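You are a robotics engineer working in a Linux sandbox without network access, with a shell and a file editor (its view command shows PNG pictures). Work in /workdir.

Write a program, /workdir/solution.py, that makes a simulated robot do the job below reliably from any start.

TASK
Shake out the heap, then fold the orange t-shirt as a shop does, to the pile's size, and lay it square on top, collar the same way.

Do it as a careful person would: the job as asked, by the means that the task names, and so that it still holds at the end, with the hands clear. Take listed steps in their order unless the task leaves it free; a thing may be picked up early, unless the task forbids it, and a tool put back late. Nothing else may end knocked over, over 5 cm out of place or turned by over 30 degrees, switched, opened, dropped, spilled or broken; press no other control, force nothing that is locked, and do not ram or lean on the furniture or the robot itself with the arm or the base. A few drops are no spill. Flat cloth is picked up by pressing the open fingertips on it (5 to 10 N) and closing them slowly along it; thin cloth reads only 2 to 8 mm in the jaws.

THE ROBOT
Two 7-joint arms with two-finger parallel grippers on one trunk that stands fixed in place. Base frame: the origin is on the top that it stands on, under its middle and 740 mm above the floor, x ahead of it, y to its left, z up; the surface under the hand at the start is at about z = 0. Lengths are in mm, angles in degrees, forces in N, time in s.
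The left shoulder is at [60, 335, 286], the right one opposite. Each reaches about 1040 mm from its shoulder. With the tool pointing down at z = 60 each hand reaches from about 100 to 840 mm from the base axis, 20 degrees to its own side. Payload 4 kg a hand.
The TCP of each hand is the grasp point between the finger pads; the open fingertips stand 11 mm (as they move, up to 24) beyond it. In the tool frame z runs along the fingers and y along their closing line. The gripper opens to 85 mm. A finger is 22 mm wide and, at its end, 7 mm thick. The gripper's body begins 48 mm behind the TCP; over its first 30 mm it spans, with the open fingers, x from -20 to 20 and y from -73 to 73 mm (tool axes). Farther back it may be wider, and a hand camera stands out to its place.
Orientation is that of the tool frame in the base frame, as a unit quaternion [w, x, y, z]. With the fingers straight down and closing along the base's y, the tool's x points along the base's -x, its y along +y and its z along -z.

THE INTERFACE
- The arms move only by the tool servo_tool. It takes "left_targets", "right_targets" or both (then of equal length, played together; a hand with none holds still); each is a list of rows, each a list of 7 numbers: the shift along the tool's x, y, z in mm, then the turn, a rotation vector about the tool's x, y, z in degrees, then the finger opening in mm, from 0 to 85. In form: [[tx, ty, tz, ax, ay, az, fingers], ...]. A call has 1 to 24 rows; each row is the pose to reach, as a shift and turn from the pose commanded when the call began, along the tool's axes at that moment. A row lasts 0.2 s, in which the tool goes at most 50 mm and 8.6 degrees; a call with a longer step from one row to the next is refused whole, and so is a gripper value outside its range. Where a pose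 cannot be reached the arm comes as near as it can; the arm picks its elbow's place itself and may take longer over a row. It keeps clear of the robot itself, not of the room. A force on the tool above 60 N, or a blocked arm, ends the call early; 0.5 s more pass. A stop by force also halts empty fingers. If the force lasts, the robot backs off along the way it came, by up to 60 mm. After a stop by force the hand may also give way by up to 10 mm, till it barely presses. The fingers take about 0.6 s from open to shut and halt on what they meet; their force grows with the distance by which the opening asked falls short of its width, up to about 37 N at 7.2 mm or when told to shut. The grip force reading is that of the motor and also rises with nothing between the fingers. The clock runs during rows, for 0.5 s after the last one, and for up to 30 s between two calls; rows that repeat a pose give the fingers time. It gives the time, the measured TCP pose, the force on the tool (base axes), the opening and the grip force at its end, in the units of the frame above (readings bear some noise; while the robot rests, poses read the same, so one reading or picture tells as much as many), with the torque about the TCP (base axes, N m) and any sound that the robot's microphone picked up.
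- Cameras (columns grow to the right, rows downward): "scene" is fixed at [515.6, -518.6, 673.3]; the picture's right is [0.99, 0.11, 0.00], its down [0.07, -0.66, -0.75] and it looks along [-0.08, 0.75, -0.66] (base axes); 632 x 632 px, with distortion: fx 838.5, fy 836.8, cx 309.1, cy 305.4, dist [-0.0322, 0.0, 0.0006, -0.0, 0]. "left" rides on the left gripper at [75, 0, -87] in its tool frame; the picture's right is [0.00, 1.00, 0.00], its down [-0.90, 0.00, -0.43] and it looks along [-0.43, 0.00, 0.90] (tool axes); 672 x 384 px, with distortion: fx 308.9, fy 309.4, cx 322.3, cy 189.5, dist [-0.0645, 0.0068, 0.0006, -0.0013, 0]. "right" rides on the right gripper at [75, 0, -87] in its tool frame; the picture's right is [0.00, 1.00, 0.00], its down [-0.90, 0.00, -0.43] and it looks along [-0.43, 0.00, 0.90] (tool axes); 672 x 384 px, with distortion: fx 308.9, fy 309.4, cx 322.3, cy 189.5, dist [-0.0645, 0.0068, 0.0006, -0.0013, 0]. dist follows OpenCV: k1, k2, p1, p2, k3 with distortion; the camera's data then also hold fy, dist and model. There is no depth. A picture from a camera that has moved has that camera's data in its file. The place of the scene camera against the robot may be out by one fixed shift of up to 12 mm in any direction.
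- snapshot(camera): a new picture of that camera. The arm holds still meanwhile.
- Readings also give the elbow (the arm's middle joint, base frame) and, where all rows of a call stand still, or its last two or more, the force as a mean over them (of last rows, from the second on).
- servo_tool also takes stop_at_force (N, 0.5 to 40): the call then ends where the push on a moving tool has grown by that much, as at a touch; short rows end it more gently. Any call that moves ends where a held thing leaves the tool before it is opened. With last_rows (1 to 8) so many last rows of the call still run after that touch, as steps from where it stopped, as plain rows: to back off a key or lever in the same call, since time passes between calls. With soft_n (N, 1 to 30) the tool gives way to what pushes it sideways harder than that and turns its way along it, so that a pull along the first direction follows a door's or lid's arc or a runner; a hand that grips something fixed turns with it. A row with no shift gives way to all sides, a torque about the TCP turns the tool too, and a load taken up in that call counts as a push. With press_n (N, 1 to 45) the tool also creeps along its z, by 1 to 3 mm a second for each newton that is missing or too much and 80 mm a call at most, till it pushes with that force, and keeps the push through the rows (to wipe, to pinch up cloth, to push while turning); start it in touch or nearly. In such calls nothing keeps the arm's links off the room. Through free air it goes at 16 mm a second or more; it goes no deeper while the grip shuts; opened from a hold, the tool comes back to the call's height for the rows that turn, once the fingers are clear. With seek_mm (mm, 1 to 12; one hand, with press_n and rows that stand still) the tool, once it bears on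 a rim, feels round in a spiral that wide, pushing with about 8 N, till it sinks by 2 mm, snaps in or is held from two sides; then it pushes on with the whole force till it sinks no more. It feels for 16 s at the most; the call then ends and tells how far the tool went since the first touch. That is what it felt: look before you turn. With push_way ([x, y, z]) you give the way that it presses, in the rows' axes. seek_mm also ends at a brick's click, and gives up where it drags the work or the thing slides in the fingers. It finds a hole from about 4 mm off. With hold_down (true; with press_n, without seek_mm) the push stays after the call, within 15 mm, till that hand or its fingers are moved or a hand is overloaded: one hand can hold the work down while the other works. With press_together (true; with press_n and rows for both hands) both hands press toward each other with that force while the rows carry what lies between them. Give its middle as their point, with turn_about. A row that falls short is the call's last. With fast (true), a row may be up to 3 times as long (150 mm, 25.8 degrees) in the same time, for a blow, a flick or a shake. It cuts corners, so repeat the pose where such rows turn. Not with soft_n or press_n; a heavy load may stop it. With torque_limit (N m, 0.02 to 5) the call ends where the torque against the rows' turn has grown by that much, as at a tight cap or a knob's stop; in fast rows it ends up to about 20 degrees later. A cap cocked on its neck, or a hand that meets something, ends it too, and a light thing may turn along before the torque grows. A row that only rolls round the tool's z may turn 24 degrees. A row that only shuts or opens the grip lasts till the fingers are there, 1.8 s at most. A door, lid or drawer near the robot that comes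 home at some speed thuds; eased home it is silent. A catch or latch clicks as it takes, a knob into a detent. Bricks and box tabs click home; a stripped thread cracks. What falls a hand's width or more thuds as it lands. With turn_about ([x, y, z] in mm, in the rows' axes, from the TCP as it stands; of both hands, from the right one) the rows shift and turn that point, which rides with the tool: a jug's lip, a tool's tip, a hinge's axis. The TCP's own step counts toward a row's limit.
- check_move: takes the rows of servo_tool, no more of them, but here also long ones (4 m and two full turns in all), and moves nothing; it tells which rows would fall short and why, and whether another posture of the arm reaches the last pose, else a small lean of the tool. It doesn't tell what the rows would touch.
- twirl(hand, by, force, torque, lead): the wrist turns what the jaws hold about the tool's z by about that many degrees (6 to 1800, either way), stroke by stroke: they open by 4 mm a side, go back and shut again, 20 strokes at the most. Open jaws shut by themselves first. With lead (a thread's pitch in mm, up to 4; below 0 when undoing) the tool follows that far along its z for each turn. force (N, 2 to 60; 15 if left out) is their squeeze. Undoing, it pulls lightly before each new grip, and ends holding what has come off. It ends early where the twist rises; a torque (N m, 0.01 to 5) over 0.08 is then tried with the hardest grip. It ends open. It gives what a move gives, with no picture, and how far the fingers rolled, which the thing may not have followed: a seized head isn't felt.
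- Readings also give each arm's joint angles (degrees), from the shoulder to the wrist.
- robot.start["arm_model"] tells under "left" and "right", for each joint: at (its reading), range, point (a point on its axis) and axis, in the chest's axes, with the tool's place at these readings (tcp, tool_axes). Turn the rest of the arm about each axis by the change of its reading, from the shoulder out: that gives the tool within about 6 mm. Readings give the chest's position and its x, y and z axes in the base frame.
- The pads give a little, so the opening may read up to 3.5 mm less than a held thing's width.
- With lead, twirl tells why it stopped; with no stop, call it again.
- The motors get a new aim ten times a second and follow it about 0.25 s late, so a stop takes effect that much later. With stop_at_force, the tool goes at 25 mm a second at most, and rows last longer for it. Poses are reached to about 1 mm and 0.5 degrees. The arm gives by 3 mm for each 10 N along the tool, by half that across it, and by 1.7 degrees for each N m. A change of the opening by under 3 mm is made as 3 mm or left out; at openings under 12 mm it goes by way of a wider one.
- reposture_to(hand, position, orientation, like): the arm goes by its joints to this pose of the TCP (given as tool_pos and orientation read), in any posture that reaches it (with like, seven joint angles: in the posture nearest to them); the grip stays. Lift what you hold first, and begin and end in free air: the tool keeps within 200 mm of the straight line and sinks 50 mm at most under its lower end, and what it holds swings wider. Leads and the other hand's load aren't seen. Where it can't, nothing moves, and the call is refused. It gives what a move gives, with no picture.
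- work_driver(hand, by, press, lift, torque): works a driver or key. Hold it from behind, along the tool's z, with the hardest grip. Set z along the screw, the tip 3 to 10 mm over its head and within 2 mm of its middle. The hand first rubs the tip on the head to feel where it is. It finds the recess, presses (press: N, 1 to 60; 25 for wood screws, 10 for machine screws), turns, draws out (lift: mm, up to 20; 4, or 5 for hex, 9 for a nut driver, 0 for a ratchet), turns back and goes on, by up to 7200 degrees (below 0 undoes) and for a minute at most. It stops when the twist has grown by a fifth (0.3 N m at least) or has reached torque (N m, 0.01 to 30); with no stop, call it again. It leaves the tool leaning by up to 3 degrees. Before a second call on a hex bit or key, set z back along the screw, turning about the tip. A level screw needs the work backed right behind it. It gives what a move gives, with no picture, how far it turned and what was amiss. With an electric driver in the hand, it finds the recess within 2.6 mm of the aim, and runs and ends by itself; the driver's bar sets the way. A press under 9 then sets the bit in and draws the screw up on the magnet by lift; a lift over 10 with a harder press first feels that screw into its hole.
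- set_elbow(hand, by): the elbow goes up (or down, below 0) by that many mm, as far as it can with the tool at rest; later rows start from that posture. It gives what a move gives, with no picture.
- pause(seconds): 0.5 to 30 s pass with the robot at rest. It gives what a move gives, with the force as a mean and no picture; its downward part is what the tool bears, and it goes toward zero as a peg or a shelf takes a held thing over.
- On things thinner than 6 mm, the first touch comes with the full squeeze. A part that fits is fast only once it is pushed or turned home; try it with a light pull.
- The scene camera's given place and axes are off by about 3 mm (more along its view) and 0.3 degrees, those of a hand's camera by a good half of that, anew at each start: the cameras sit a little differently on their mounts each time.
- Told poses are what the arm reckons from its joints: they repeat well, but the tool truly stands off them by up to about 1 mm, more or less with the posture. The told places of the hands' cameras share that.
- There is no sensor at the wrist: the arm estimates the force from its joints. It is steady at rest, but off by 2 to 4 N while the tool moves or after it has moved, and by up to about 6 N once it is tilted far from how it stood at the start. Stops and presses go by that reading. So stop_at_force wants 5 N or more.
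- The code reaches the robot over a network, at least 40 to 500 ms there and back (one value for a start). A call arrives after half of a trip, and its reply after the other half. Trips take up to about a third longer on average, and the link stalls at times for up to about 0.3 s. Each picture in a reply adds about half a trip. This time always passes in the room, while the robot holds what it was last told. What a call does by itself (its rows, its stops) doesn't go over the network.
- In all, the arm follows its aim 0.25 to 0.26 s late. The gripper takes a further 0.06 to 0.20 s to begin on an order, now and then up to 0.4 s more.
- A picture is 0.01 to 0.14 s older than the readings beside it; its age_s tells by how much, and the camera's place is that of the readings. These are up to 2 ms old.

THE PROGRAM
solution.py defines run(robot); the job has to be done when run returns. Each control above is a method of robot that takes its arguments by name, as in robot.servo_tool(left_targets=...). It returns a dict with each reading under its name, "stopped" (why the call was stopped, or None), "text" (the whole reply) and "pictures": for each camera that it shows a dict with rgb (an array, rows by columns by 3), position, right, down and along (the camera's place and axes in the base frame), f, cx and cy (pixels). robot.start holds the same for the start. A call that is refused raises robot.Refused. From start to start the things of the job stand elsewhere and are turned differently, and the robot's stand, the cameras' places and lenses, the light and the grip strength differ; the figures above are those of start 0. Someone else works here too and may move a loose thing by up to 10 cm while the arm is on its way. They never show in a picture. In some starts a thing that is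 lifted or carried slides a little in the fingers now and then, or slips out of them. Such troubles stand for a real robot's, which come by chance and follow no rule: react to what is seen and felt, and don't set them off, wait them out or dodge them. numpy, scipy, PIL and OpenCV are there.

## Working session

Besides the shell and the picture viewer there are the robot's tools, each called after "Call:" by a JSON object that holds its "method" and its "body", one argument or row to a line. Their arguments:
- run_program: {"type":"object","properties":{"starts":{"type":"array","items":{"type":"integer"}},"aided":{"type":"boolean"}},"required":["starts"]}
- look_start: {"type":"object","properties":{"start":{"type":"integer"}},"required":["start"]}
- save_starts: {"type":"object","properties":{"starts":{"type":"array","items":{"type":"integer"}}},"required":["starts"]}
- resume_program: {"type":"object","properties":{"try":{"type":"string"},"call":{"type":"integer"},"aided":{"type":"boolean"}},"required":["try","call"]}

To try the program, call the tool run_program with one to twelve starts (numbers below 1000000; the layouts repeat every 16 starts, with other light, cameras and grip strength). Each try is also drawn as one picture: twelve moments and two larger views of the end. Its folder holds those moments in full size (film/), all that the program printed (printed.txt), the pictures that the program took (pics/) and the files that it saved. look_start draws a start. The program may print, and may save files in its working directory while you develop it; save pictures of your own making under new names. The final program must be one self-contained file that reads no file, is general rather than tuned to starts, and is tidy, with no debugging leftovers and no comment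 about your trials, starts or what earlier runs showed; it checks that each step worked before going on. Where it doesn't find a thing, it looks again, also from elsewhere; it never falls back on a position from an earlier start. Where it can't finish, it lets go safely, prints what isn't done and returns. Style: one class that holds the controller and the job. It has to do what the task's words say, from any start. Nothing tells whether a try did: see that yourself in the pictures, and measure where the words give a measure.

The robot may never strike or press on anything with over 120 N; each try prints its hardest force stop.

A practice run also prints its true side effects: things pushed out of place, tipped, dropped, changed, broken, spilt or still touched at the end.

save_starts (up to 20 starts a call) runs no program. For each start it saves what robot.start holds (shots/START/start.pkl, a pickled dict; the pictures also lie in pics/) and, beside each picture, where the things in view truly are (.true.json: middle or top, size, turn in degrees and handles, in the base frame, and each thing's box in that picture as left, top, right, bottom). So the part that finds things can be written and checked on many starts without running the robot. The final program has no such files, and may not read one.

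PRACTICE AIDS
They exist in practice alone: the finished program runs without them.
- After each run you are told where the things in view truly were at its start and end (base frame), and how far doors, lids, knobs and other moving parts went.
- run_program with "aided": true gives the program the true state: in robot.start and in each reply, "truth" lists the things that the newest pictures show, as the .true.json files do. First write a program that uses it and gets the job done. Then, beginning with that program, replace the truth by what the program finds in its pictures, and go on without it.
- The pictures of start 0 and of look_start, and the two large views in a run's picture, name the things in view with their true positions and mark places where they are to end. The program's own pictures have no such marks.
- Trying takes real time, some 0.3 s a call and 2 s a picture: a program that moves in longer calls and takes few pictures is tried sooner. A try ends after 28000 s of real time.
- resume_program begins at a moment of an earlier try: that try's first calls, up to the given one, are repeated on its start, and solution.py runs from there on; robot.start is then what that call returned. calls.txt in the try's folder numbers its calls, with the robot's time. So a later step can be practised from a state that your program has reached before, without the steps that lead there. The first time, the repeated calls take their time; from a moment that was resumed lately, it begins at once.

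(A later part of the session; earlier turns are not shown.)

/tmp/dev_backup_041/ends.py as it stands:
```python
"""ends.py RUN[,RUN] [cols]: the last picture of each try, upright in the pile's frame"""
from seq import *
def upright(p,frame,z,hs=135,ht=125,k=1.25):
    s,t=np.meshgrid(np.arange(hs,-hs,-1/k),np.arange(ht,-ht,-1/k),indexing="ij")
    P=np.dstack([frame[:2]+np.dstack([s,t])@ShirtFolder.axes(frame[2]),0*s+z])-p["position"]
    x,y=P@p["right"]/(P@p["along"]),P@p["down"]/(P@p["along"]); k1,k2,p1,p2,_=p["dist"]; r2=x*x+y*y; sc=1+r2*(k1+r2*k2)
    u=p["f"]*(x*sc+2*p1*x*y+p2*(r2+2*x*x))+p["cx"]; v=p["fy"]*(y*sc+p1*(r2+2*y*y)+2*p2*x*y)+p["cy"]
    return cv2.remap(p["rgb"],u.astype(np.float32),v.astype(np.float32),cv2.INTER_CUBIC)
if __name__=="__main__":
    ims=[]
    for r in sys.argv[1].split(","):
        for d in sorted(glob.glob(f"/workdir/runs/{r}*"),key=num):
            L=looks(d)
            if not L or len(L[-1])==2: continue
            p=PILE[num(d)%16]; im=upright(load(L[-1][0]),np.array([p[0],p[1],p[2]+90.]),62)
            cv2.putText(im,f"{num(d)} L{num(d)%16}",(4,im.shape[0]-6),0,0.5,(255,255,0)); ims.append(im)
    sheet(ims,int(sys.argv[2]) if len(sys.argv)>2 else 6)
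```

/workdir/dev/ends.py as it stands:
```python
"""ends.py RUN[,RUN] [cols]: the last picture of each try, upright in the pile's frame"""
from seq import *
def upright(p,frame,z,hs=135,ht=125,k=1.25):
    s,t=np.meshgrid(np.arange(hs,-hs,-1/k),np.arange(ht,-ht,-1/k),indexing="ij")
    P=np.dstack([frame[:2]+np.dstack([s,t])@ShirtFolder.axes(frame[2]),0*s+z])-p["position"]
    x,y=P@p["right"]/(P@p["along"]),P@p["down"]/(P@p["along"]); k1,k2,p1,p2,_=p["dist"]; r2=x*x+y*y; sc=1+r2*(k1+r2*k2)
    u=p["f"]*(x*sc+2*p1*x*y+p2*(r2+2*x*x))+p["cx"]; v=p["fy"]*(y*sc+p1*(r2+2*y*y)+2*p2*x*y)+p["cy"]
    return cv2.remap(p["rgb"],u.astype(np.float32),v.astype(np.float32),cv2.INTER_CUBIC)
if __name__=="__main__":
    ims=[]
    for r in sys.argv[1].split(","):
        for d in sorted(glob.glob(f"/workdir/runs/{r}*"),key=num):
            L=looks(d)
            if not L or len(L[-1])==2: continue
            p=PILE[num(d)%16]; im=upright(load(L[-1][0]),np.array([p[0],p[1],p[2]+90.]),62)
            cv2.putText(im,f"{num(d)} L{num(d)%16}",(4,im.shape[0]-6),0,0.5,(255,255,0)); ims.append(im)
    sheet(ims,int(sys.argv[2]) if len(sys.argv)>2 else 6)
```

```bash
cd /workdir/dev; cat ../runs/043*/printed.txt; python3 fin.py 043; cp /tmp/v.png /tmp/v1.png; python3 ends.py 043
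```

```text
800 looks 11 strip [174, 184, 180, 162, 152] packet 221x199 fill 0.91 over 19 | end s -108..109 t -87..107 print turn -3
801 looks 12 strip [180, 184, 180, 176, 168] packet 221x198 fill 0.92 over 24 | end s -104..118 t -93..103 print turn -6
802 looks 12 strip [162, 172, 172, 164, 160] packet 220x188 fill 0.92 over 22 | end s -104..114 t -88..100 print turn -6
803 looks 12 strip [176, 184, 178, 180, 170] packet 223x204 fill 0.89 over 26 | end s -105..116 t -99..105 print turn -2
804 looks 11 strip [176, 176, 176, 174, 166] packet 226x198 fill 0.90 over 22 | end s -108..116 t -98..99 print turn -1
805 looks 12 strip [176, 182, 190, 186, 176] packet 225x207 fill 0.89 over 28 | end s -108..113 t -105..104 print turn -2
806 looks 11 strip [174, 180, 182, 178, 170] packet 230x197 fill 0.90 over 32 | end s -111..114 t -98..99 print turn -7
808 looks 12 strip [160, 174, 182, 184, 172] packet 221x196 fill 0.91 over 6 | end s -106..111 t -100..106 print turn -0
810 looks 13 strip [166, 171, 171, 172, 163] packet 224x196 fill 0.90 over 24 | end s -107..115 t -96..98 print turn -6
811 looks 11 strip [174, 184, 182, 170, 160] packet 219x193 fill 0.89 over 21 | end s -105..117 t -95..99 print turn -7
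812 looks 11 strip [166, 172, 174, 170, 168] packet 222x186 fill 0.92 over 22 | end s -109..114 t -90..100 print turn -4
814 looks 12 strip [182, 192, 184, 176, 170] packet 224x200 fill 0.92 over 22 | end s -104..120 t -100..102 print turn -7
```

View /tmp/v.png

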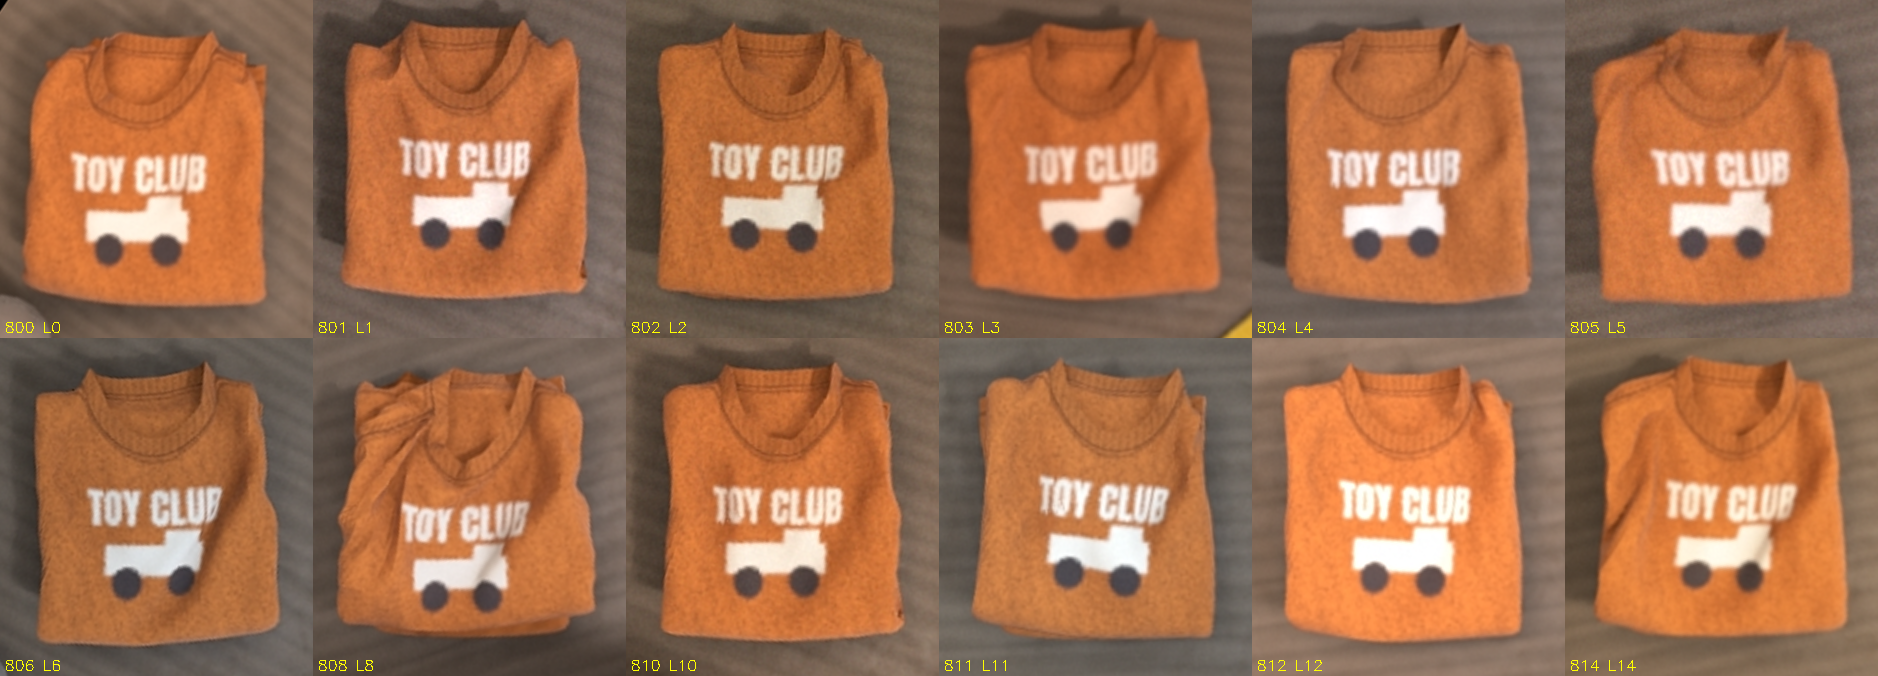

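View /tmp/v1.png

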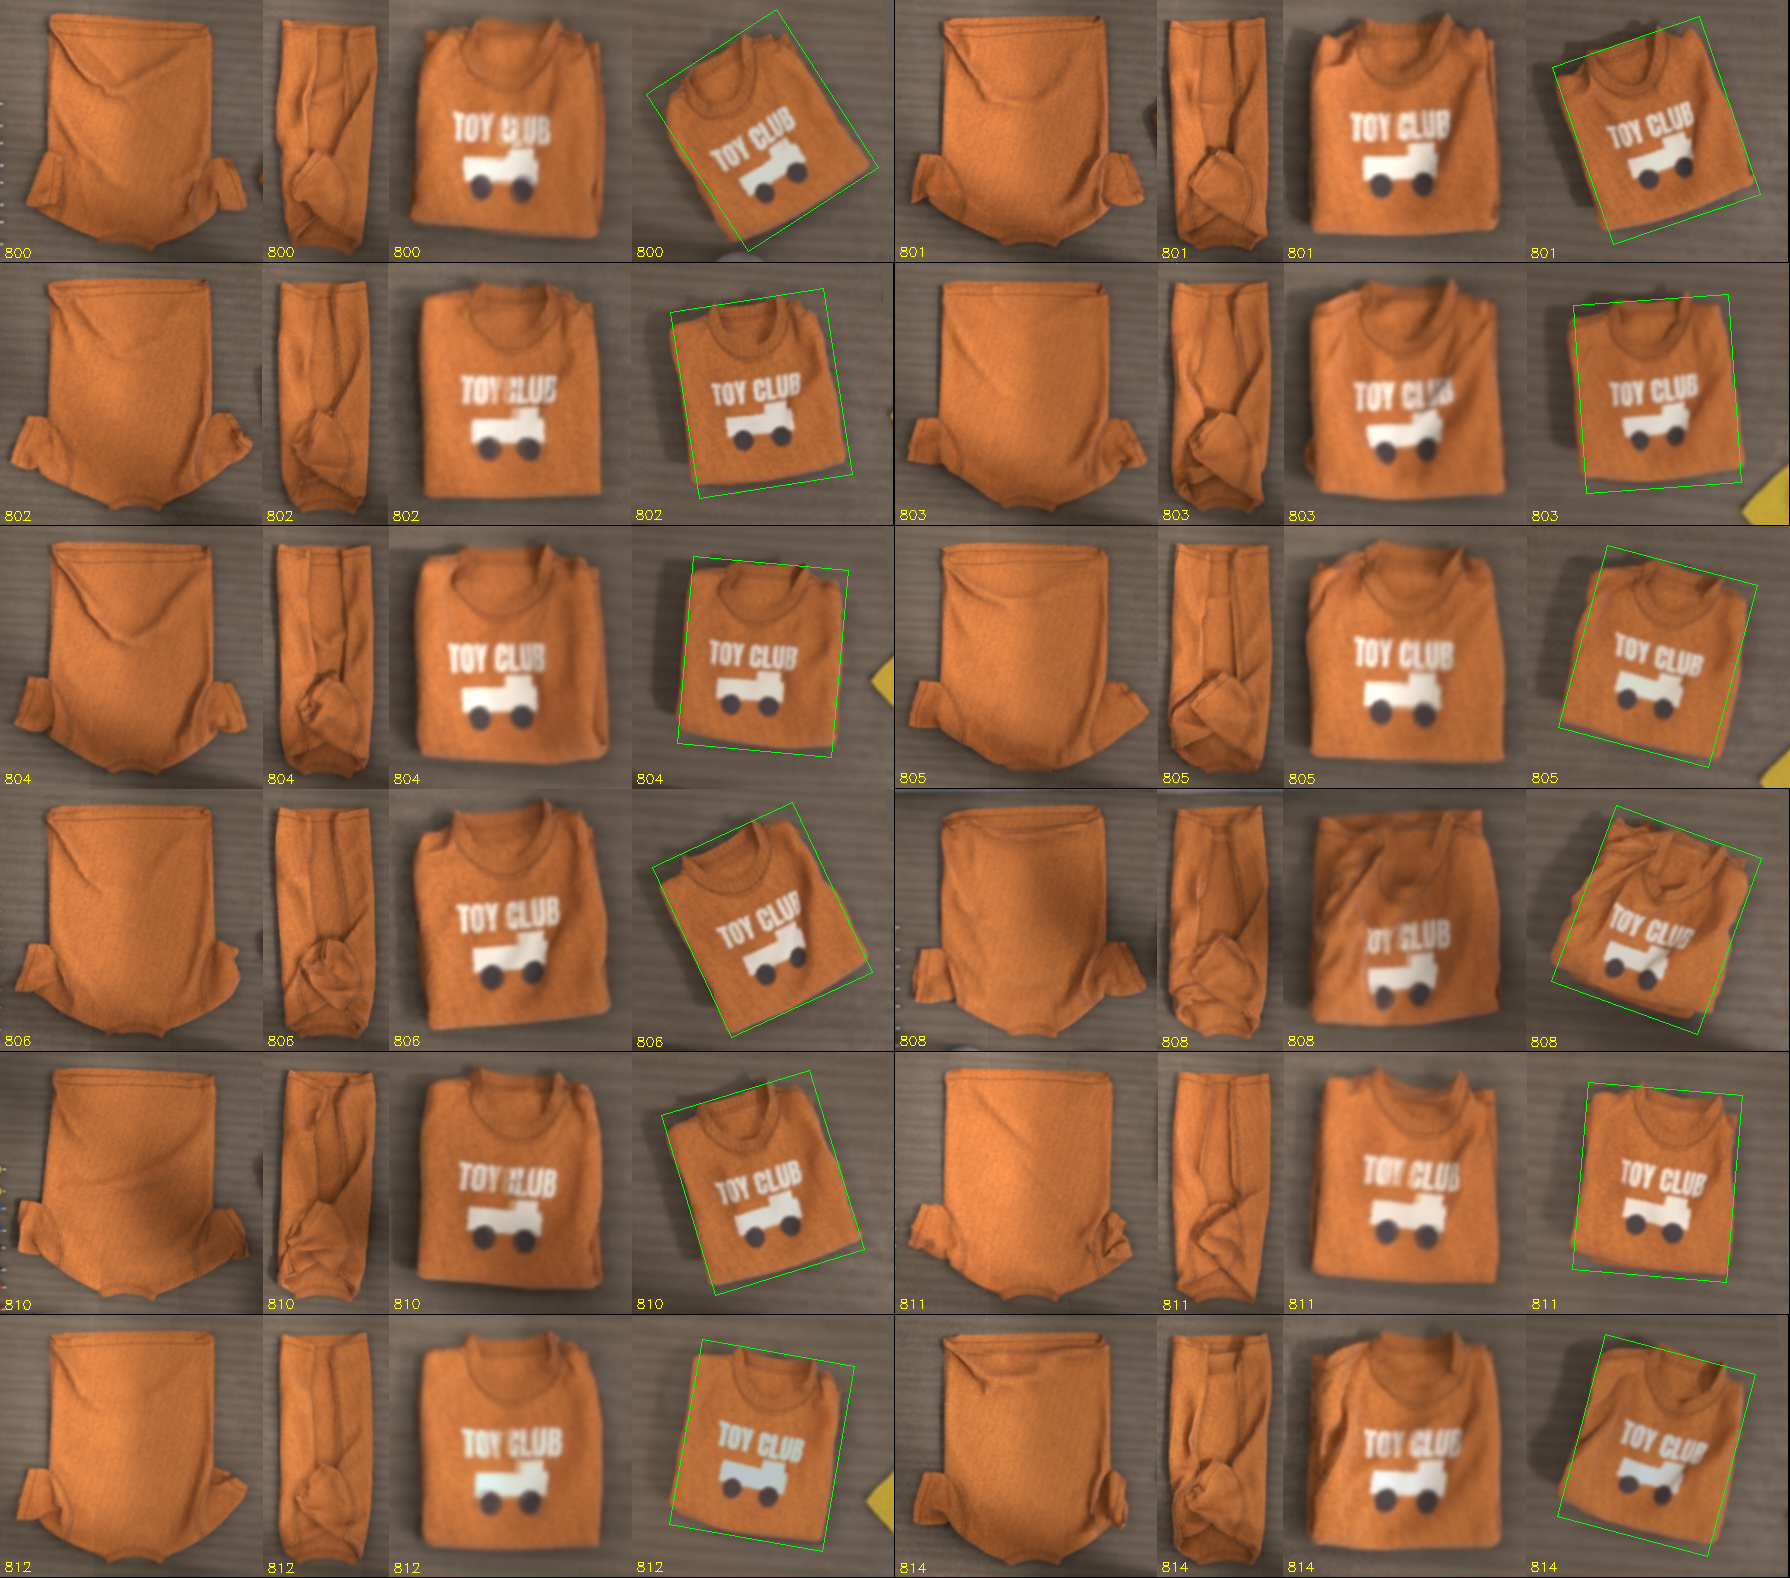

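Call:
{"method": "run_program", "body": {
  "starts": [807,809,813,815,817,818,819,820,821,822,823,824]
}}

```text
start 807: the program ran to its end; ended at 211 s after 95 calls; force stops 0; side effects: none; picture: runs/044_start807/film.png
truly, at the start (base frame, mm): orange t-shirt middle [602.0, 296.0, 32.0], its own corners (two of the hem, then the upper outer ends) [[525.0, 273.0, 1.0], [594.0, 298.0, 1.0], [673.0, 211.0, 1.0], [530.0, 358.0, 1.0]], the middle of its top edge [689.0, 294.0, 5.0], 21% lying open; yellow plug middle [486.0, 526.0, 6.0], turned -179.0 degrees; yellow plug middle [444.0, 526.0, 6.0], turned -1.0 degrees; yellow lead middle [465.0, 608.0, 3.0]; blue plug middle [411.0, 526.0, 6.0], turned -179.0 degrees; blue lead middle [390.0, 608.0, 3.0]; blue plug middle [369.0, 526.0, 6.0], turned -1.0 degrees; black plug middle [336.0, 526.0, 6.0], turned -179.0 degrees; black lead middle [315.0, 608.0, 3.0]; folded orange t-shirt middle [319.0, -172.0, 31.0], turned -100.0 degrees; black plug middle [294.0, 526.0, 6.0], turned -1.0 degrees; folded orange t-shirt middle [329.0, -175.0, 10.0], turned -102.0 degrees; red plug middle [261.0, 526.0, 6.0], turned -179.0 degrees; red lead middle [240.0, 608.0, 3.0]; red plug middle [219.0, 526.0, 6.0], turned -1.0 degrees
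truly, at the end (base frame, mm): orange t-shirt middle [308.0, -172.0, 56.0], its own corners (two of the hem, then the upper outer ends) [[394.0, -159.0, 45.0], [387.0, -203.0, 45.0], [276.0, -190.0, 47.0], [324.0, -196.0, 55.0]], the middle of its top edge [428.0, -190.0, 43.0], 28% lying open; folded orange t-shirt middle [329.0, -175.0, 10.0], turned -102.0 degrees

start 809: the program ran to its end; ended at 202 s after 87 calls; force stops 0; side effects: none; picture: runs/044_start809/film.png
truly, at the start (base frame, mm): orange t-shirt middle [544.0, 249.0, 32.0], its own corners (two of the hem, then the upper outer ends) [[465.0, 254.0, 1.0], [538.0, 253.0, 1.0], [581.0, 144.0, 1.0], [499.0, 332.0, 1.0]], the middle of its top edge [625.0, 216.0, 5.0], 21% lying open; yellow plug middle [436.0, 476.0, 6.0], turned -179.0 degrees; yellow plug middle [394.0, 476.0, 6.0], turned -1.0 degrees; blue plug middle [361.0, 476.0, 6.0], turned -179.0 degrees; blue plug middle [319.0, 476.0, 6.0], turned -1.0 degrees; yellow lead middle [415.0, 558.0, 3.0]; blue lead middle [340.0, 558.0, 3.0]; black plug middle [286.0, 476.0, 6.0], turned -179.0 degrees; folded orange t-shirt middle [396.0, -211.0, 31.0], turned -121.0 degrees; folded orange t-shirt middle [404.0, -208.0, 10.0], turned -123.0 degrees; black lead middle [265.0, 558.0, 3.0]
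truly, at the end (base frame, mm): orange t-shirt middle [388.0, -206.0, 57.0], its own corners (two of the hem, then the upper outer ends) [[469.0, -233.0, 44.0], [434.0, -269.0, 48.0], [370.0, -193.0, 47.0], [406.0, -222.0, 55.0]], the middle of its top edge [490.0, -275.0, 44.0], 29% lying open

start 813: the program ran to its end; ended at 229 s after 103 calls; force stops 0; side effects: none; picture: runs/044_start813/film.png
truly, at the start (base frame, mm): orange t-shirt middle [574.0, 130.0, 32.0], its own corners (two of the hem, then the upper outer ends) [[494.0, 134.0, 1.0], [568.0, 134.0, 1.0], [613.0, 26.0, 1.0], [527.0, 213.0, 1.0]], the middle of its top edge [655.0, 99.0, 5.0], 21% lying open; yellow plug middle [486.0, 426.0, 6.0], turned -179.0 degrees; yellow plug middle [444.0, 426.0, 6.0], turned -1.0 degrees; folded orange t-shirt middle [433.0, -255.0, 31.0], turned -55.0 degrees; blue plug middle [411.0, 426.0, 6.0], turned -179.0 degrees; folded orange t-shirt middle [438.0, -249.0, 10.0], turned -57.0 degrees; yellow lead middle [465.0, 508.0, 3.0]; blue plug middle [369.0, 426.0, 6.0], turned -1.0 degrees; blue lead middle [390.0, 508.0, 3.0]; black plug middle [336.0, 426.0, 6.0], turned -179.0 degrees; black plug middle [294.0, 426.0, 6.0], turned -1.0 degrees; black lead middle [315.0, 508.0, 3.0]; red plug middle [261.0, 426.0, 6.0], turned -179.0 degrees; red plug middle [219.0, 426.0, 6.0], turned -1.0 degrees; red lead middle [240.0, 508.0, 3.0]
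truly, at the end (base frame, mm): orange t-shirt middle [426.0, -253.0, 56.0], its own corners (two of the hem, then the upper outer ends) [[491.0, -189.0, 52.0], [517.0, -231.0, 54.0], [402.0, -237.0, 46.0], [456.0, -234.0, 62.0]], the middle of its top edge [525.0, -182.0, 40.0], 27% lying open; folded orange t-shirt middle [433.0, -255.0, 31.0], turned -55.0 degrees

start 815: the program ran to its end; ended at 186 s after 83 calls; force stops 0; side effects: none; picture: runs/044_start815/film.png
truly, at the start (base frame, mm): orange t-shirt middle [545.0, 68.0, 32.0], its own corners (two of the hem, then the upper outer ends) [[473.0, 34.0, 1.0], [538.0, 68.0, 1.0], [628.0, -6.0, 1.0], [466.0, 119.0, 1.0]], the middle of its top edge [632.0, 78.0, 5.0], 21% lying open; folded orange t-shirt middle [384.0, -376.0, 31.0], turned -118.0 degrees; yellow plug middle [394.0, 276.0, 6.0], turned -1.0 degrees; yellow plug middle [436.0, 276.0, 6.0], turned -179.0 degrees; blue plug middle [361.0, 276.0, 6.0], turned -179.0 degrees; folded orange t-shirt middle [393.0, -373.0, 10.0], turned -121.0 degrees; blue plug middle [319.0, 276.0, 6.0], turned -1.0 degrees; black plug middle [286.0, 276.0, 6.0], turned -179.0 degrees; yellow lead middle [415.0, 358.0, 3.0]; blue lead middle [340.0, 358.0, 3.0]; black plug middle [244.0, 276.0, 6.0], turned -1.0 degrees; red plug middle [211.0, 276.0, 6.0], turned -179.0 degrees; black lead middle [265.0, 358.0, 3.0]; red plug middle [169.0, 276.0, 6.0], turned -1.0 degrees; red lead middle [190.0, 358.0, 3.0]
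truly, at the end (base frame, mm): orange t-shirt middle [379.0, -371.0, 55.0], its own corners (two of the hem, then the upper outer ends) [[463.0, -394.0, 53.0], [438.0, -443.0, 56.0], [385.0, -353.0, 46.0], [391.0, -419.0, 54.0]], the middle of its top edge [486.0, -427.0, 43.0], 28% lying open

start 817: the program ran to its end; ended at 282 s after 132 calls; force stops 0; side effects: none; picture: runs/044_start817/film.png
truly, at the start (base frame, mm): orange t-shirt middle [531.0, -15.0, 32.0], its own corners (two of the hem, then the upper outer ends) [[452.0, -10.0, 1.0], [525.0, -11.0, 1.0], [568.0, -119.0, 1.0], [486.0, 68.0, 1.0]], the middle of its top edge [612.0, -47.0, 5.0], 21% lying open; folded orange t-shirt middle [360.0, -370.0, 31.0], turned -71.0 degrees; folded orange t-shirt middle [369.0, -360.0, 10.0], turned -73.0 degrees; yellow plug middle [436.0, 276.0, 6.0], turned -179.0 degrees; yellow plug middle [394.0, 276.0, 6.0], turned -1.0 degrees; blue plug middle [361.0, 276.0, 6.0], turned -179.0 degrees; blue plug middle [319.0, 276.0, 6.0], turned -1.0 degrees; black plug middle [286.0, 276.0, 6.0], turned -179.0 degrees; yellow lead middle [415.0, 358.0, 3.0]; blue lead middle [340.0, 358.0, 3.0]; black lead middle [265.0, 358.0, 3.0]
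truly, at the end (base frame, mm): orange t-shirt middle [349.0, -367.0, 56.0], its own corners (two of the hem, then the upper outer ends) [[429.0, -305.0, 46.0], [449.0, -365.0, 51.0], [337.0, -362.0, 46.0], [391.0, -384.0, 59.0]], the middle of its top edge [465.0, -330.0, 43.0], 28% lying open

start 818: the program ran to its end; ended at 227 s after 93 calls; force stops 0; side effects: none; picture: runs/044_start818/film.png
truly, at the start (base frame, mm): orange t-shirt middle [597.0, 95.0, 32.0], its own corners (two of the hem, then the upper outer ends) [[520.0, 117.0, 1.0], [592.0, 100.0, 1.0], [611.0, -15.0, 1.0], [570.0, 186.0, 1.0]], the middle of its top edge [669.0, 46.0, 5.0], 21% lying open; folded orange t-shirt middle [346.0, -325.0, 31.0], turned -81.0 degrees; folded orange t-shirt middle [357.0, -314.0, 10.0], turned -84.0 degrees; blue plug middle [411.0, 326.0, 6.0], turned -179.0 degrees; yellow plug middle [444.0, 326.0, 6.0], turned -1.0 degrees; blue plug middle [369.0, 326.0, 6.0], turned -1.0 degrees; black plug middle [336.0, 326.0, 6.0], turned -179.0 degrees; yellow plug middle [486.0, 326.0, 6.0], turned -179.0 degrees; black plug middle [294.0, 326.0, 6.0], turned -1.0 degrees; red plug middle [261.0, 326.0, 6.0], turned -179.0 degrees; blue lead middle [390.0, 408.0, 3.0]; yellow lead middle [465.0, 408.0, 3.0]; black lead middle [315.0, 408.0, 3.0]; red lead middle [240.0, 408.0, 3.0]
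truly, at the end (base frame, mm): orange t-shirt middle [341.0, -327.0, 56.0], its own corners (two of the hem, then the upper outer ends) [[420.0, -301.0, 54.0], [437.0, -336.0, 51.0], [327.0, -302.0, 58.0], [371.0, -364.0, 55.0]], the middle of its top edge [455.0, -309.0, 43.0], 26% lying open

start 819: the program ran to its end; ended at 197 s after 94 calls; force stops 0; side effects: none; picture: runs/044_start819/film.png
truly, at the start (base frame, mm): orange t-shirt middle [562.0, -39.0, 32.0], its own corners (two of the hem, then the upper outer ends) [[483.0, -28.0, 1.0], [556.0, -35.0, 1.0], [590.0, -146.0, 1.0], [523.0, 47.0, 1.0]], the middle of its top edge [640.0, -78.0, 5.0], 21% lying open; yellow plug middle [436.0, 276.0, 6.0], turned -179.0 degrees; yellow plug middle [394.0, 276.0, 6.0], turned -1.0 degrees; blue plug middle [361.0, 276.0, 6.0], turned -179.0 degrees; folded orange t-shirt middle [427.0, -438.0, 31.0], turned -86.0 degrees; blue plug middle [319.0, 276.0, 6.0], turned -1.0 degrees; folded orange t-shirt middle [439.0, -431.0, 10.0], turned -88.0 degrees; black plug middle [286.0, 276.0, 6.0], turned -179.0 degrees; yellow lead middle [415.0, 358.0, 3.0]; blue lead middle [340.0, 358.0, 3.0]; black lead middle [265.0, 358.0, 3.0]
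truly, at the end (base frame, mm): orange t-shirt middle [419.0, -438.0, 55.0], its own corners (two of the hem, then the upper outer ends) [[503.0, -419.0, 50.0], [516.0, -467.0, 51.0], [414.0, -413.0, 54.0], [458.0, -473.0, 55.0]], the middle of its top edge [534.0, -420.0, 43.0], 27% lying open; folded orange t-shirt middle [427.0, -438.0, 31.0], turned -86.0 degrees; folded orange t-shirt middle [439.0, -431.0, 10.0], turned -88.0 degrees

start 820: the program ran to its end; ended at 177 s after 82 calls; force stops 0; side effects: none; picture: runs/044_start820/film.png
truly, at the start (base frame, mm): orange t-shirt middle [557.0, -21.0, 32.0], its own corners (two of the hem, then the upper outer ends) [[478.0, -21.0, 1.0], [551.0, -17.0, 1.0], [602.0, -122.0, 1.0], [506.0, 59.0, 1.0]], the middle of its top edge [640.0, -48.0, 5.0], 21% lying open; yellow plug middle [394.0, 276.0, 6.0], turned -1.0 degrees; yellow plug middle [436.0, 276.0, 6.0], turned -179.0 degrees; blue plug middle [361.0, 276.0, 6.0], turned -179.0 degrees; blue plug middle [319.0, 276.0, 6.0], turned -1.0 degrees; black plug middle [286.0, 276.0, 6.0], turned -179.0 degrees; yellow lead middle [415.0, 358.0, 3.0]; blue lead middle [340.0, 358.0, 3.0]; black plug middle [244.0, 276.0, 6.0], turned -1.0 degrees; red plug middle [211.0, 276.0, 6.0], turned -179.0 degrees; black lead middle [265.0, 358.0, 3.0]; red plug middle [169.0, 276.0, 6.0], turned -1.0 degrees; folded orange t-shirt middle [298.0, -408.0, 31.0], turned -95.0 degrees; red lead middle [190.0, 358.0, 3.0]; folded orange t-shirt middle [308.0, -409.0, 10.0], turned -97.0 degrees
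truly, at the end (base frame, mm): orange t-shirt middle [293.0, -404.0, 54.0], its own corners (two of the hem, then the upper outer ends) [[386.0, -380.0, 48.0], [378.0, -444.0, 49.0], [296.0, -382.0, 47.0], [327.0, -449.0, 54.0]], the middle of its top edge [412.0, -410.0, 43.0], 27% lying open

start 821: the program ran to its end; ended at 200 s after 93 calls; force stops 0; side effects: none; picture: runs/044_start821/film.png
truly, at the start (base frame, mm): orange t-shirt middle [561.0, 62.0, 32.0], its own corners (two of the hem, then the upper outer ends) [[481.0, 55.0, 1.0], [554.0, 66.0, 1.0], [614.0, -35.0, 1.0], [503.0, 137.0, 1.0]], the middle of its top edge [645.0, 43.0, 5.0], 21% lying open; yellow plug middle [436.0, 276.0, 6.0], turned -179.0 degrees; yellow plug middle [394.0, 276.0, 6.0], turned -1.0 degrees; blue plug middle [361.0, 276.0, 6.0], turned -179.0 degrees; blue plug middle [319.0, 276.0, 6.0], turned -1.0 degrees; black plug middle [286.0, 276.0, 6.0], turned -179.0 degrees; yellow lead middle [415.0, 358.0, 3.0]; black plug middle [244.0, 276.0, 6.0], turned -1.0 degrees; blue lead middle [340.0, 358.0, 3.0]; red plug middle [211.0, 276.0, 6.0], turned -179.0 degrees; black lead middle [265.0, 358.0, 3.0]; folded orange t-shirt middle [435.0, -417.0, 31.0], turned -105.0 degrees; red plug middle [169.0, 276.0, 6.0], turned -1.0 degrees; folded orange t-shirt middle [444.0, -417.0, 10.0], turned -107.0 degrees; red lead middle [190.0, 358.0, 3.0]
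truly, at the end (base frame, mm): orange t-shirt middle [429.0, -416.0, 56.0], its own corners (two of the hem, then the upper outer ends) [[518.0, -419.0, 49.0], [494.0, -466.0, 47.0], [435.0, -393.0, 58.0], [452.0, -463.0, 58.0]], the middle of its top edge [541.0, -450.0, 43.0], 26% lying open

start 822: the program ran to its end; ended at 203 s after 95 calls; force stops 0; side effects: none; picture: runs/044_start822/film.png
truly, at the start (base frame, mm): orange t-shirt middle [513.0, -63.0, 32.0], its own corners (two of the hem, then the upper outer ends) [[439.0, -92.0, 1.0], [506.0, -62.0, 1.0], [590.0, -142.0, 1.0], [437.0, -7.0, 1.0]], the middle of its top edge [600.0, -59.0, 5.0], 21% lying open; yellow plug middle [436.0, 226.0, 6.0], turned -179.0 degrees; yellow plug middle [394.0, 226.0, 6.0], turned -1.0 degrees; blue plug middle [361.0, 226.0, 6.0], turned -179.0 degrees; blue plug middle [319.0, 226.0, 6.0], turned -1.0 degrees; folded orange t-shirt middle [288.0, -421.0, 31.0], turned -65.0 degrees; yellow lead middle [415.0, 308.0, 3.0]; folded orange t-shirt middle [295.0, -415.0, 10.0], turned -68.0 degrees; blue lead middle [340.0, 308.0, 3.0]
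truly, at the end (base frame, mm): orange t-shirt middle [279.0, -422.0, 56.0], its own corners (two of the hem, then the upper outer ends) [[350.0, -376.0, 47.0], [363.0, -396.0, 50.0], [269.0, -410.0, 46.0], [301.0, -451.0, 56.0]], the middle of its top edge [387.0, -370.0, 44.0], 27% lying open; folded orange t-shirt middle [288.0, -421.0, 31.0], turned -65.0 degrees; folded orange t-shirt middle [295.0, -415.0, 10.0], turned -68.0 degrees

start 823: the program ran to its end; ended at 282 s after 130 calls; force stops 0; side effects: none; picture: runs/044_start823/film.png
truly, at the start (base frame, mm): orange t-shirt middle [602.0, 296.0, 32.0], its own corners (two of the hem, then the upper outer ends) [[525.0, 273.0, 1.0], [594.0, 298.0, 1.0], [673.0, 211.0, 1.0], [530.0, 358.0, 1.0]], the middle of its top edge [689.0, 294.0, 5.0], 21% lying open; yellow plug middle [444.0, 526.0, 6.0], turned -1.0 degrees; yellow plug middle [486.0, 526.0, 6.0], turned -179.0 degrees; blue plug middle [411.0, 526.0, 6.0], turned -179.0 degrees; blue plug middle [369.0, 526.0, 6.0], turned -1.0 degrees; black plug middle [336.0, 526.0, 6.0], turned -179.0 degrees; yellow lead middle [465.0, 608.0, 3.0]; black plug middle [294.0, 526.0, 6.0], turned -1.0 degrees; blue lead middle [390.0, 608.0, 3.0]; black lead middle [315.0, 608.0, 3.0]; folded orange t-shirt middle [319.0, -172.0, 31.0], turned -100.0 degrees; folded orange t-shirt middle [329.0, -175.0, 10.0], turned -102.0 degrees
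truly, at the end (base frame, mm): orange t-shirt middle [312.0, -169.0, 57.0], its own corners (two of the hem, then the upper outer ends) [[414.0, -155.0, 46.0], [387.0, -211.0, 48.0], [281.0, -154.0, 55.0], [335.0, -208.0, 61.0]], the middle of its top edge [435.0, -190.0, 44.0], 27% lying open; folded orange t-shirt middle [319.0, -172.0, 31.0], turned -100.0 degrees; folded orange t-shirt middle [329.0, -175.0, 10.0], turned -102.0 degrees

start 824: the program ran to its end; ended at 344 s after 155 calls; force stops 0; side effects: none; picture: runs/044_start824/film.png
truly, at the start (base frame, mm): orange t-shirt middle [470.0, 251.0, 32.0], its own corners (two of the hem, then the upper outer ends) [[393.0, 229.0, 1.0], [463.0, 253.0, 1.0], [540.0, 165.0, 1.0], [399.0, 314.0, 1.0]], the middle of its top edge [557.0, 247.0, 5.0], 20% lying open; folded orange t-shirt middle [310.0, -152.0, 31.0], turned -110.0 degrees; folded orange t-shirt middle [319.0, -149.0, 10.0], turned -113.0 degrees; yellow lead middle [315.0, 558.0, 3.0]; blue plug middle [261.0, 476.0, 6.0], turned -179.0 degrees; blue lead middle [240.0, 558.0, 3.0]; blue plug middle [219.0, 476.0, 6.0], turned -1.0 degrees; black plug middle [186.0, 476.0, 6.0], turned -179.0 degrees
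truly, at the end (base frame, mm): orange t-shirt middle [304.0, -154.0, 57.0], its own corners (two of the hem, then the upper outer ends) [[402.0, -158.0, 47.0], [360.0, -221.0, 44.0], [302.0, -135.0, 47.0], [324.0, -172.0, 54.0]], the middle of its top edge [419.0, -187.0, 43.0], 27% lying open; folded orange t-shirt middle [313.0, -159.0, 31.0], turned -109.0 degrees
```

```bash
cd /workdir/dev; cat fin.py; echo ------; cat ends.py; echo -----; python3 fin.py 044; cp /tmp/v.png /tmp/v1.png; python3 ends.py 044; cmp /workdir/solution.py old/final043.py && echo same
```

```text
"""fin.py RUN: open shirt, strip, packet and end of each plain try, with measures"""
from seq import *
ims=[]
sel=sys.argv[2].split(",") if len(sys.argv)>2 else None
for d in sorted(glob.glob(f"/workdir/runs/{sys.argv[1]}*"),key=lambda d:(d.split("/")[-1][:3],num(d))):
    if sel and str(num(d)) not in sel: continue
    L=looks(d)
    if len(L[-1])==2: print(num(d),"no end view"); continue
    S=[state(d,fs) for fs in L]
    op=[f for f,fs in zip(S,L) if len(fs)==2 and f.shirt.any() and f.cover()>0.9]
    strip=[f for f,fs in zip(S,L) if len(fs)==2 and f.shirt.any() and not f.face_up()][-1]; fr,ln=strip.body(350)
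    f=S[-2]; f.colour,_=f.top_view([load(x) for x in L[-2]],12); f.shirt=f.blobs(f.orange(f.colour)&~f.on_pile(6))[0]
    mid,size=f.box(fr); (_,(a,b),_)=cv2.minAreaRect(GRID[f.shirt].astype(np.float32))
    g=S[-1]; m=[x for x in g.blobs(g.orange(g.colour)) if g.sample(x,g.pile[:2])][0]; q=g.to_frame(g.pile,GRID[m]); mk=g.print_frame(g.colour,m)
    print(num(d),f"looks {len(L)} strip",[round(strip.edges(fr,-s).sum()) for s in (20,100,200,300,360)],f"packet {size[0]+2:.0f}x{size[1]+2:.0f} fill {f.shirt.sum()*4/(a+2)/(b+2):.2f} over {mid[0]+size[0]/2:.0f} | end s {q[:,0].min():.0f}..{q[:,0].max():.0f} t {q[:,1].min():.0f}..{q[:,1].max():.0f} print turn {g.wrap(mk[2]-g.pile[2]):.0f}")
    w=lambda f,hx,hy,z,c=None,marks=(): show(f.colour,marks,x=((f.place if c is None else c)[0]+np.array([-hx,hx])),y=((f.place if c is None else c)[1]+np.array([-hy,hy])),zoom=z,label=str(num(d)))
    row=[w(op[-1],250,250,1.05),w(strip,250,120,1.05),w(f,135,125,1.944),w(g,160,160,1.64,g.pile,[g.to_table(g.pile,np.array([[1,1],[1,-1],[-1,-1],[-1,1]])*[114.5,94.5])])]
    h=min(r.shape[0] for r in row); ims.append(np.hstack([r[:h] for r in row]))
sheet(ims,2)
------
"""ends.py RUN[,RUN] [cols]: the last picture of each try, upright in the pile's frame"""
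from seq import *
def upright(p,frame,z,hs=135,ht=125,k=1.25):
    s,t=np.meshgrid(np.arange(hs,-hs,-1/k),np.arange(ht,-ht,-1/k),indexing="ij")
    P=np.dstack([frame[:2]+np.dstack([s,t])@ShirtFolder.axes(frame[2]),0*s+z])-p["position"]
    x,y=P@p["right"]/(P@p["along"]),P@p["down"]/(P@p["along"]); k1,k2,p1,p2,_=p["dist"]; r2=x*x+y*y; sc=1+r2*(k1+r2*k2)
    u=p["f"]*(x*sc+2*p1*x*y+p2*(r2+2*x*x))+p["cx"]; v=p["fy"]*(y*sc+p1*(r2+2*y*y)+2*p2*x*y)+p["cy"]
    return cv2.remap(p["rgb"],u.astype(np.float32),v.astype(np.float32),cv2.INTER_CUBIC)
if __name__=="__main__":
    ims=[]
    for r in sys.argv[1].split(","):
        for d in sorted(glob.glob(f"/workdir/runs/{r}*"),key=num):
            L=looks(d)
            if not L or len(L[-1])==2: continue
            p=PILE[num(d)%16]; im=upright(load(L[-1][0]),np.array([p[0],p[1],p[2]+90.]),62)
            cv2.putText(im,f"{num(d)} L{num(d)%16}",(4,im.shape[0]-6),0,0.5,(255,255,0)); ims.append(im)
    sheet(ims,int(sys.argv[2]) if len(sys.argv)>2 else 6)
-----
807 looks 12 strip [162, 172, 182, 180, 178] packet 222x200 fill 0.89 over 23 | end s -111..108 t -103..101 print turn -3
809 looks 11 strip [170, 178, 180, 178, 170] packet 231x208 fill 0.89 over 35 | end s -108..119 t -102..108 print turn -3
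813 looks 13 strip [169, 177, 169, 163, 154] packet 223x194 fill 0.88 over 25 | end s -102..121 t -92..103 print turn -1
815 looks 11 strip [172, 178, 182, 170, 152] packet 222x200 fill 0.90 over 23 | end s -106..115 t -97..100 print turn -0
817 looks 15 strip [168, 178, 186, 184, 182] packet 222x203 fill 0.91 over 25 | end s -109..112 t -96..106 print turn -6
818 looks 12 strip [168, 170, 174, 166, 164] packet 224x186 fill 0.91 over 20 | end s -107..113 t -93..97 print turn -5
819 looks 12 strip [174, 186, 182, 176, 174] packet 223x203 fill 0.90 over 24 | end s -111..115 t -102..98 print turn 1
820 looks 11 strip [169, 179, 174, 167, 167] packet 226x196 fill 0.91 over 24 | end s -107..117 t -96..98 print turn -5
821 looks 12 strip [168, 172, 176, 168, 164] packet 218x191 fill 0.90 over 22 | end s -105..112 t -94..94 print turn -6
822 looks 12 strip [158, 172, 182, 170, 164] packet 225x193 fill 0.88 over 21 | end s -106..117 t -93..105 print turn -4
823 looks 15 strip [156, 174, 178, 170, 156] packet 226x201 fill 0.87 over 24 | end s -108..115 t -99..104 print turn -2
824 looks 17 strip [164, 182, 184, 178, 168] packet 220x198 fill 0.91 over 16 | end s -103..114 t -100..99 print turn 3
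same
```

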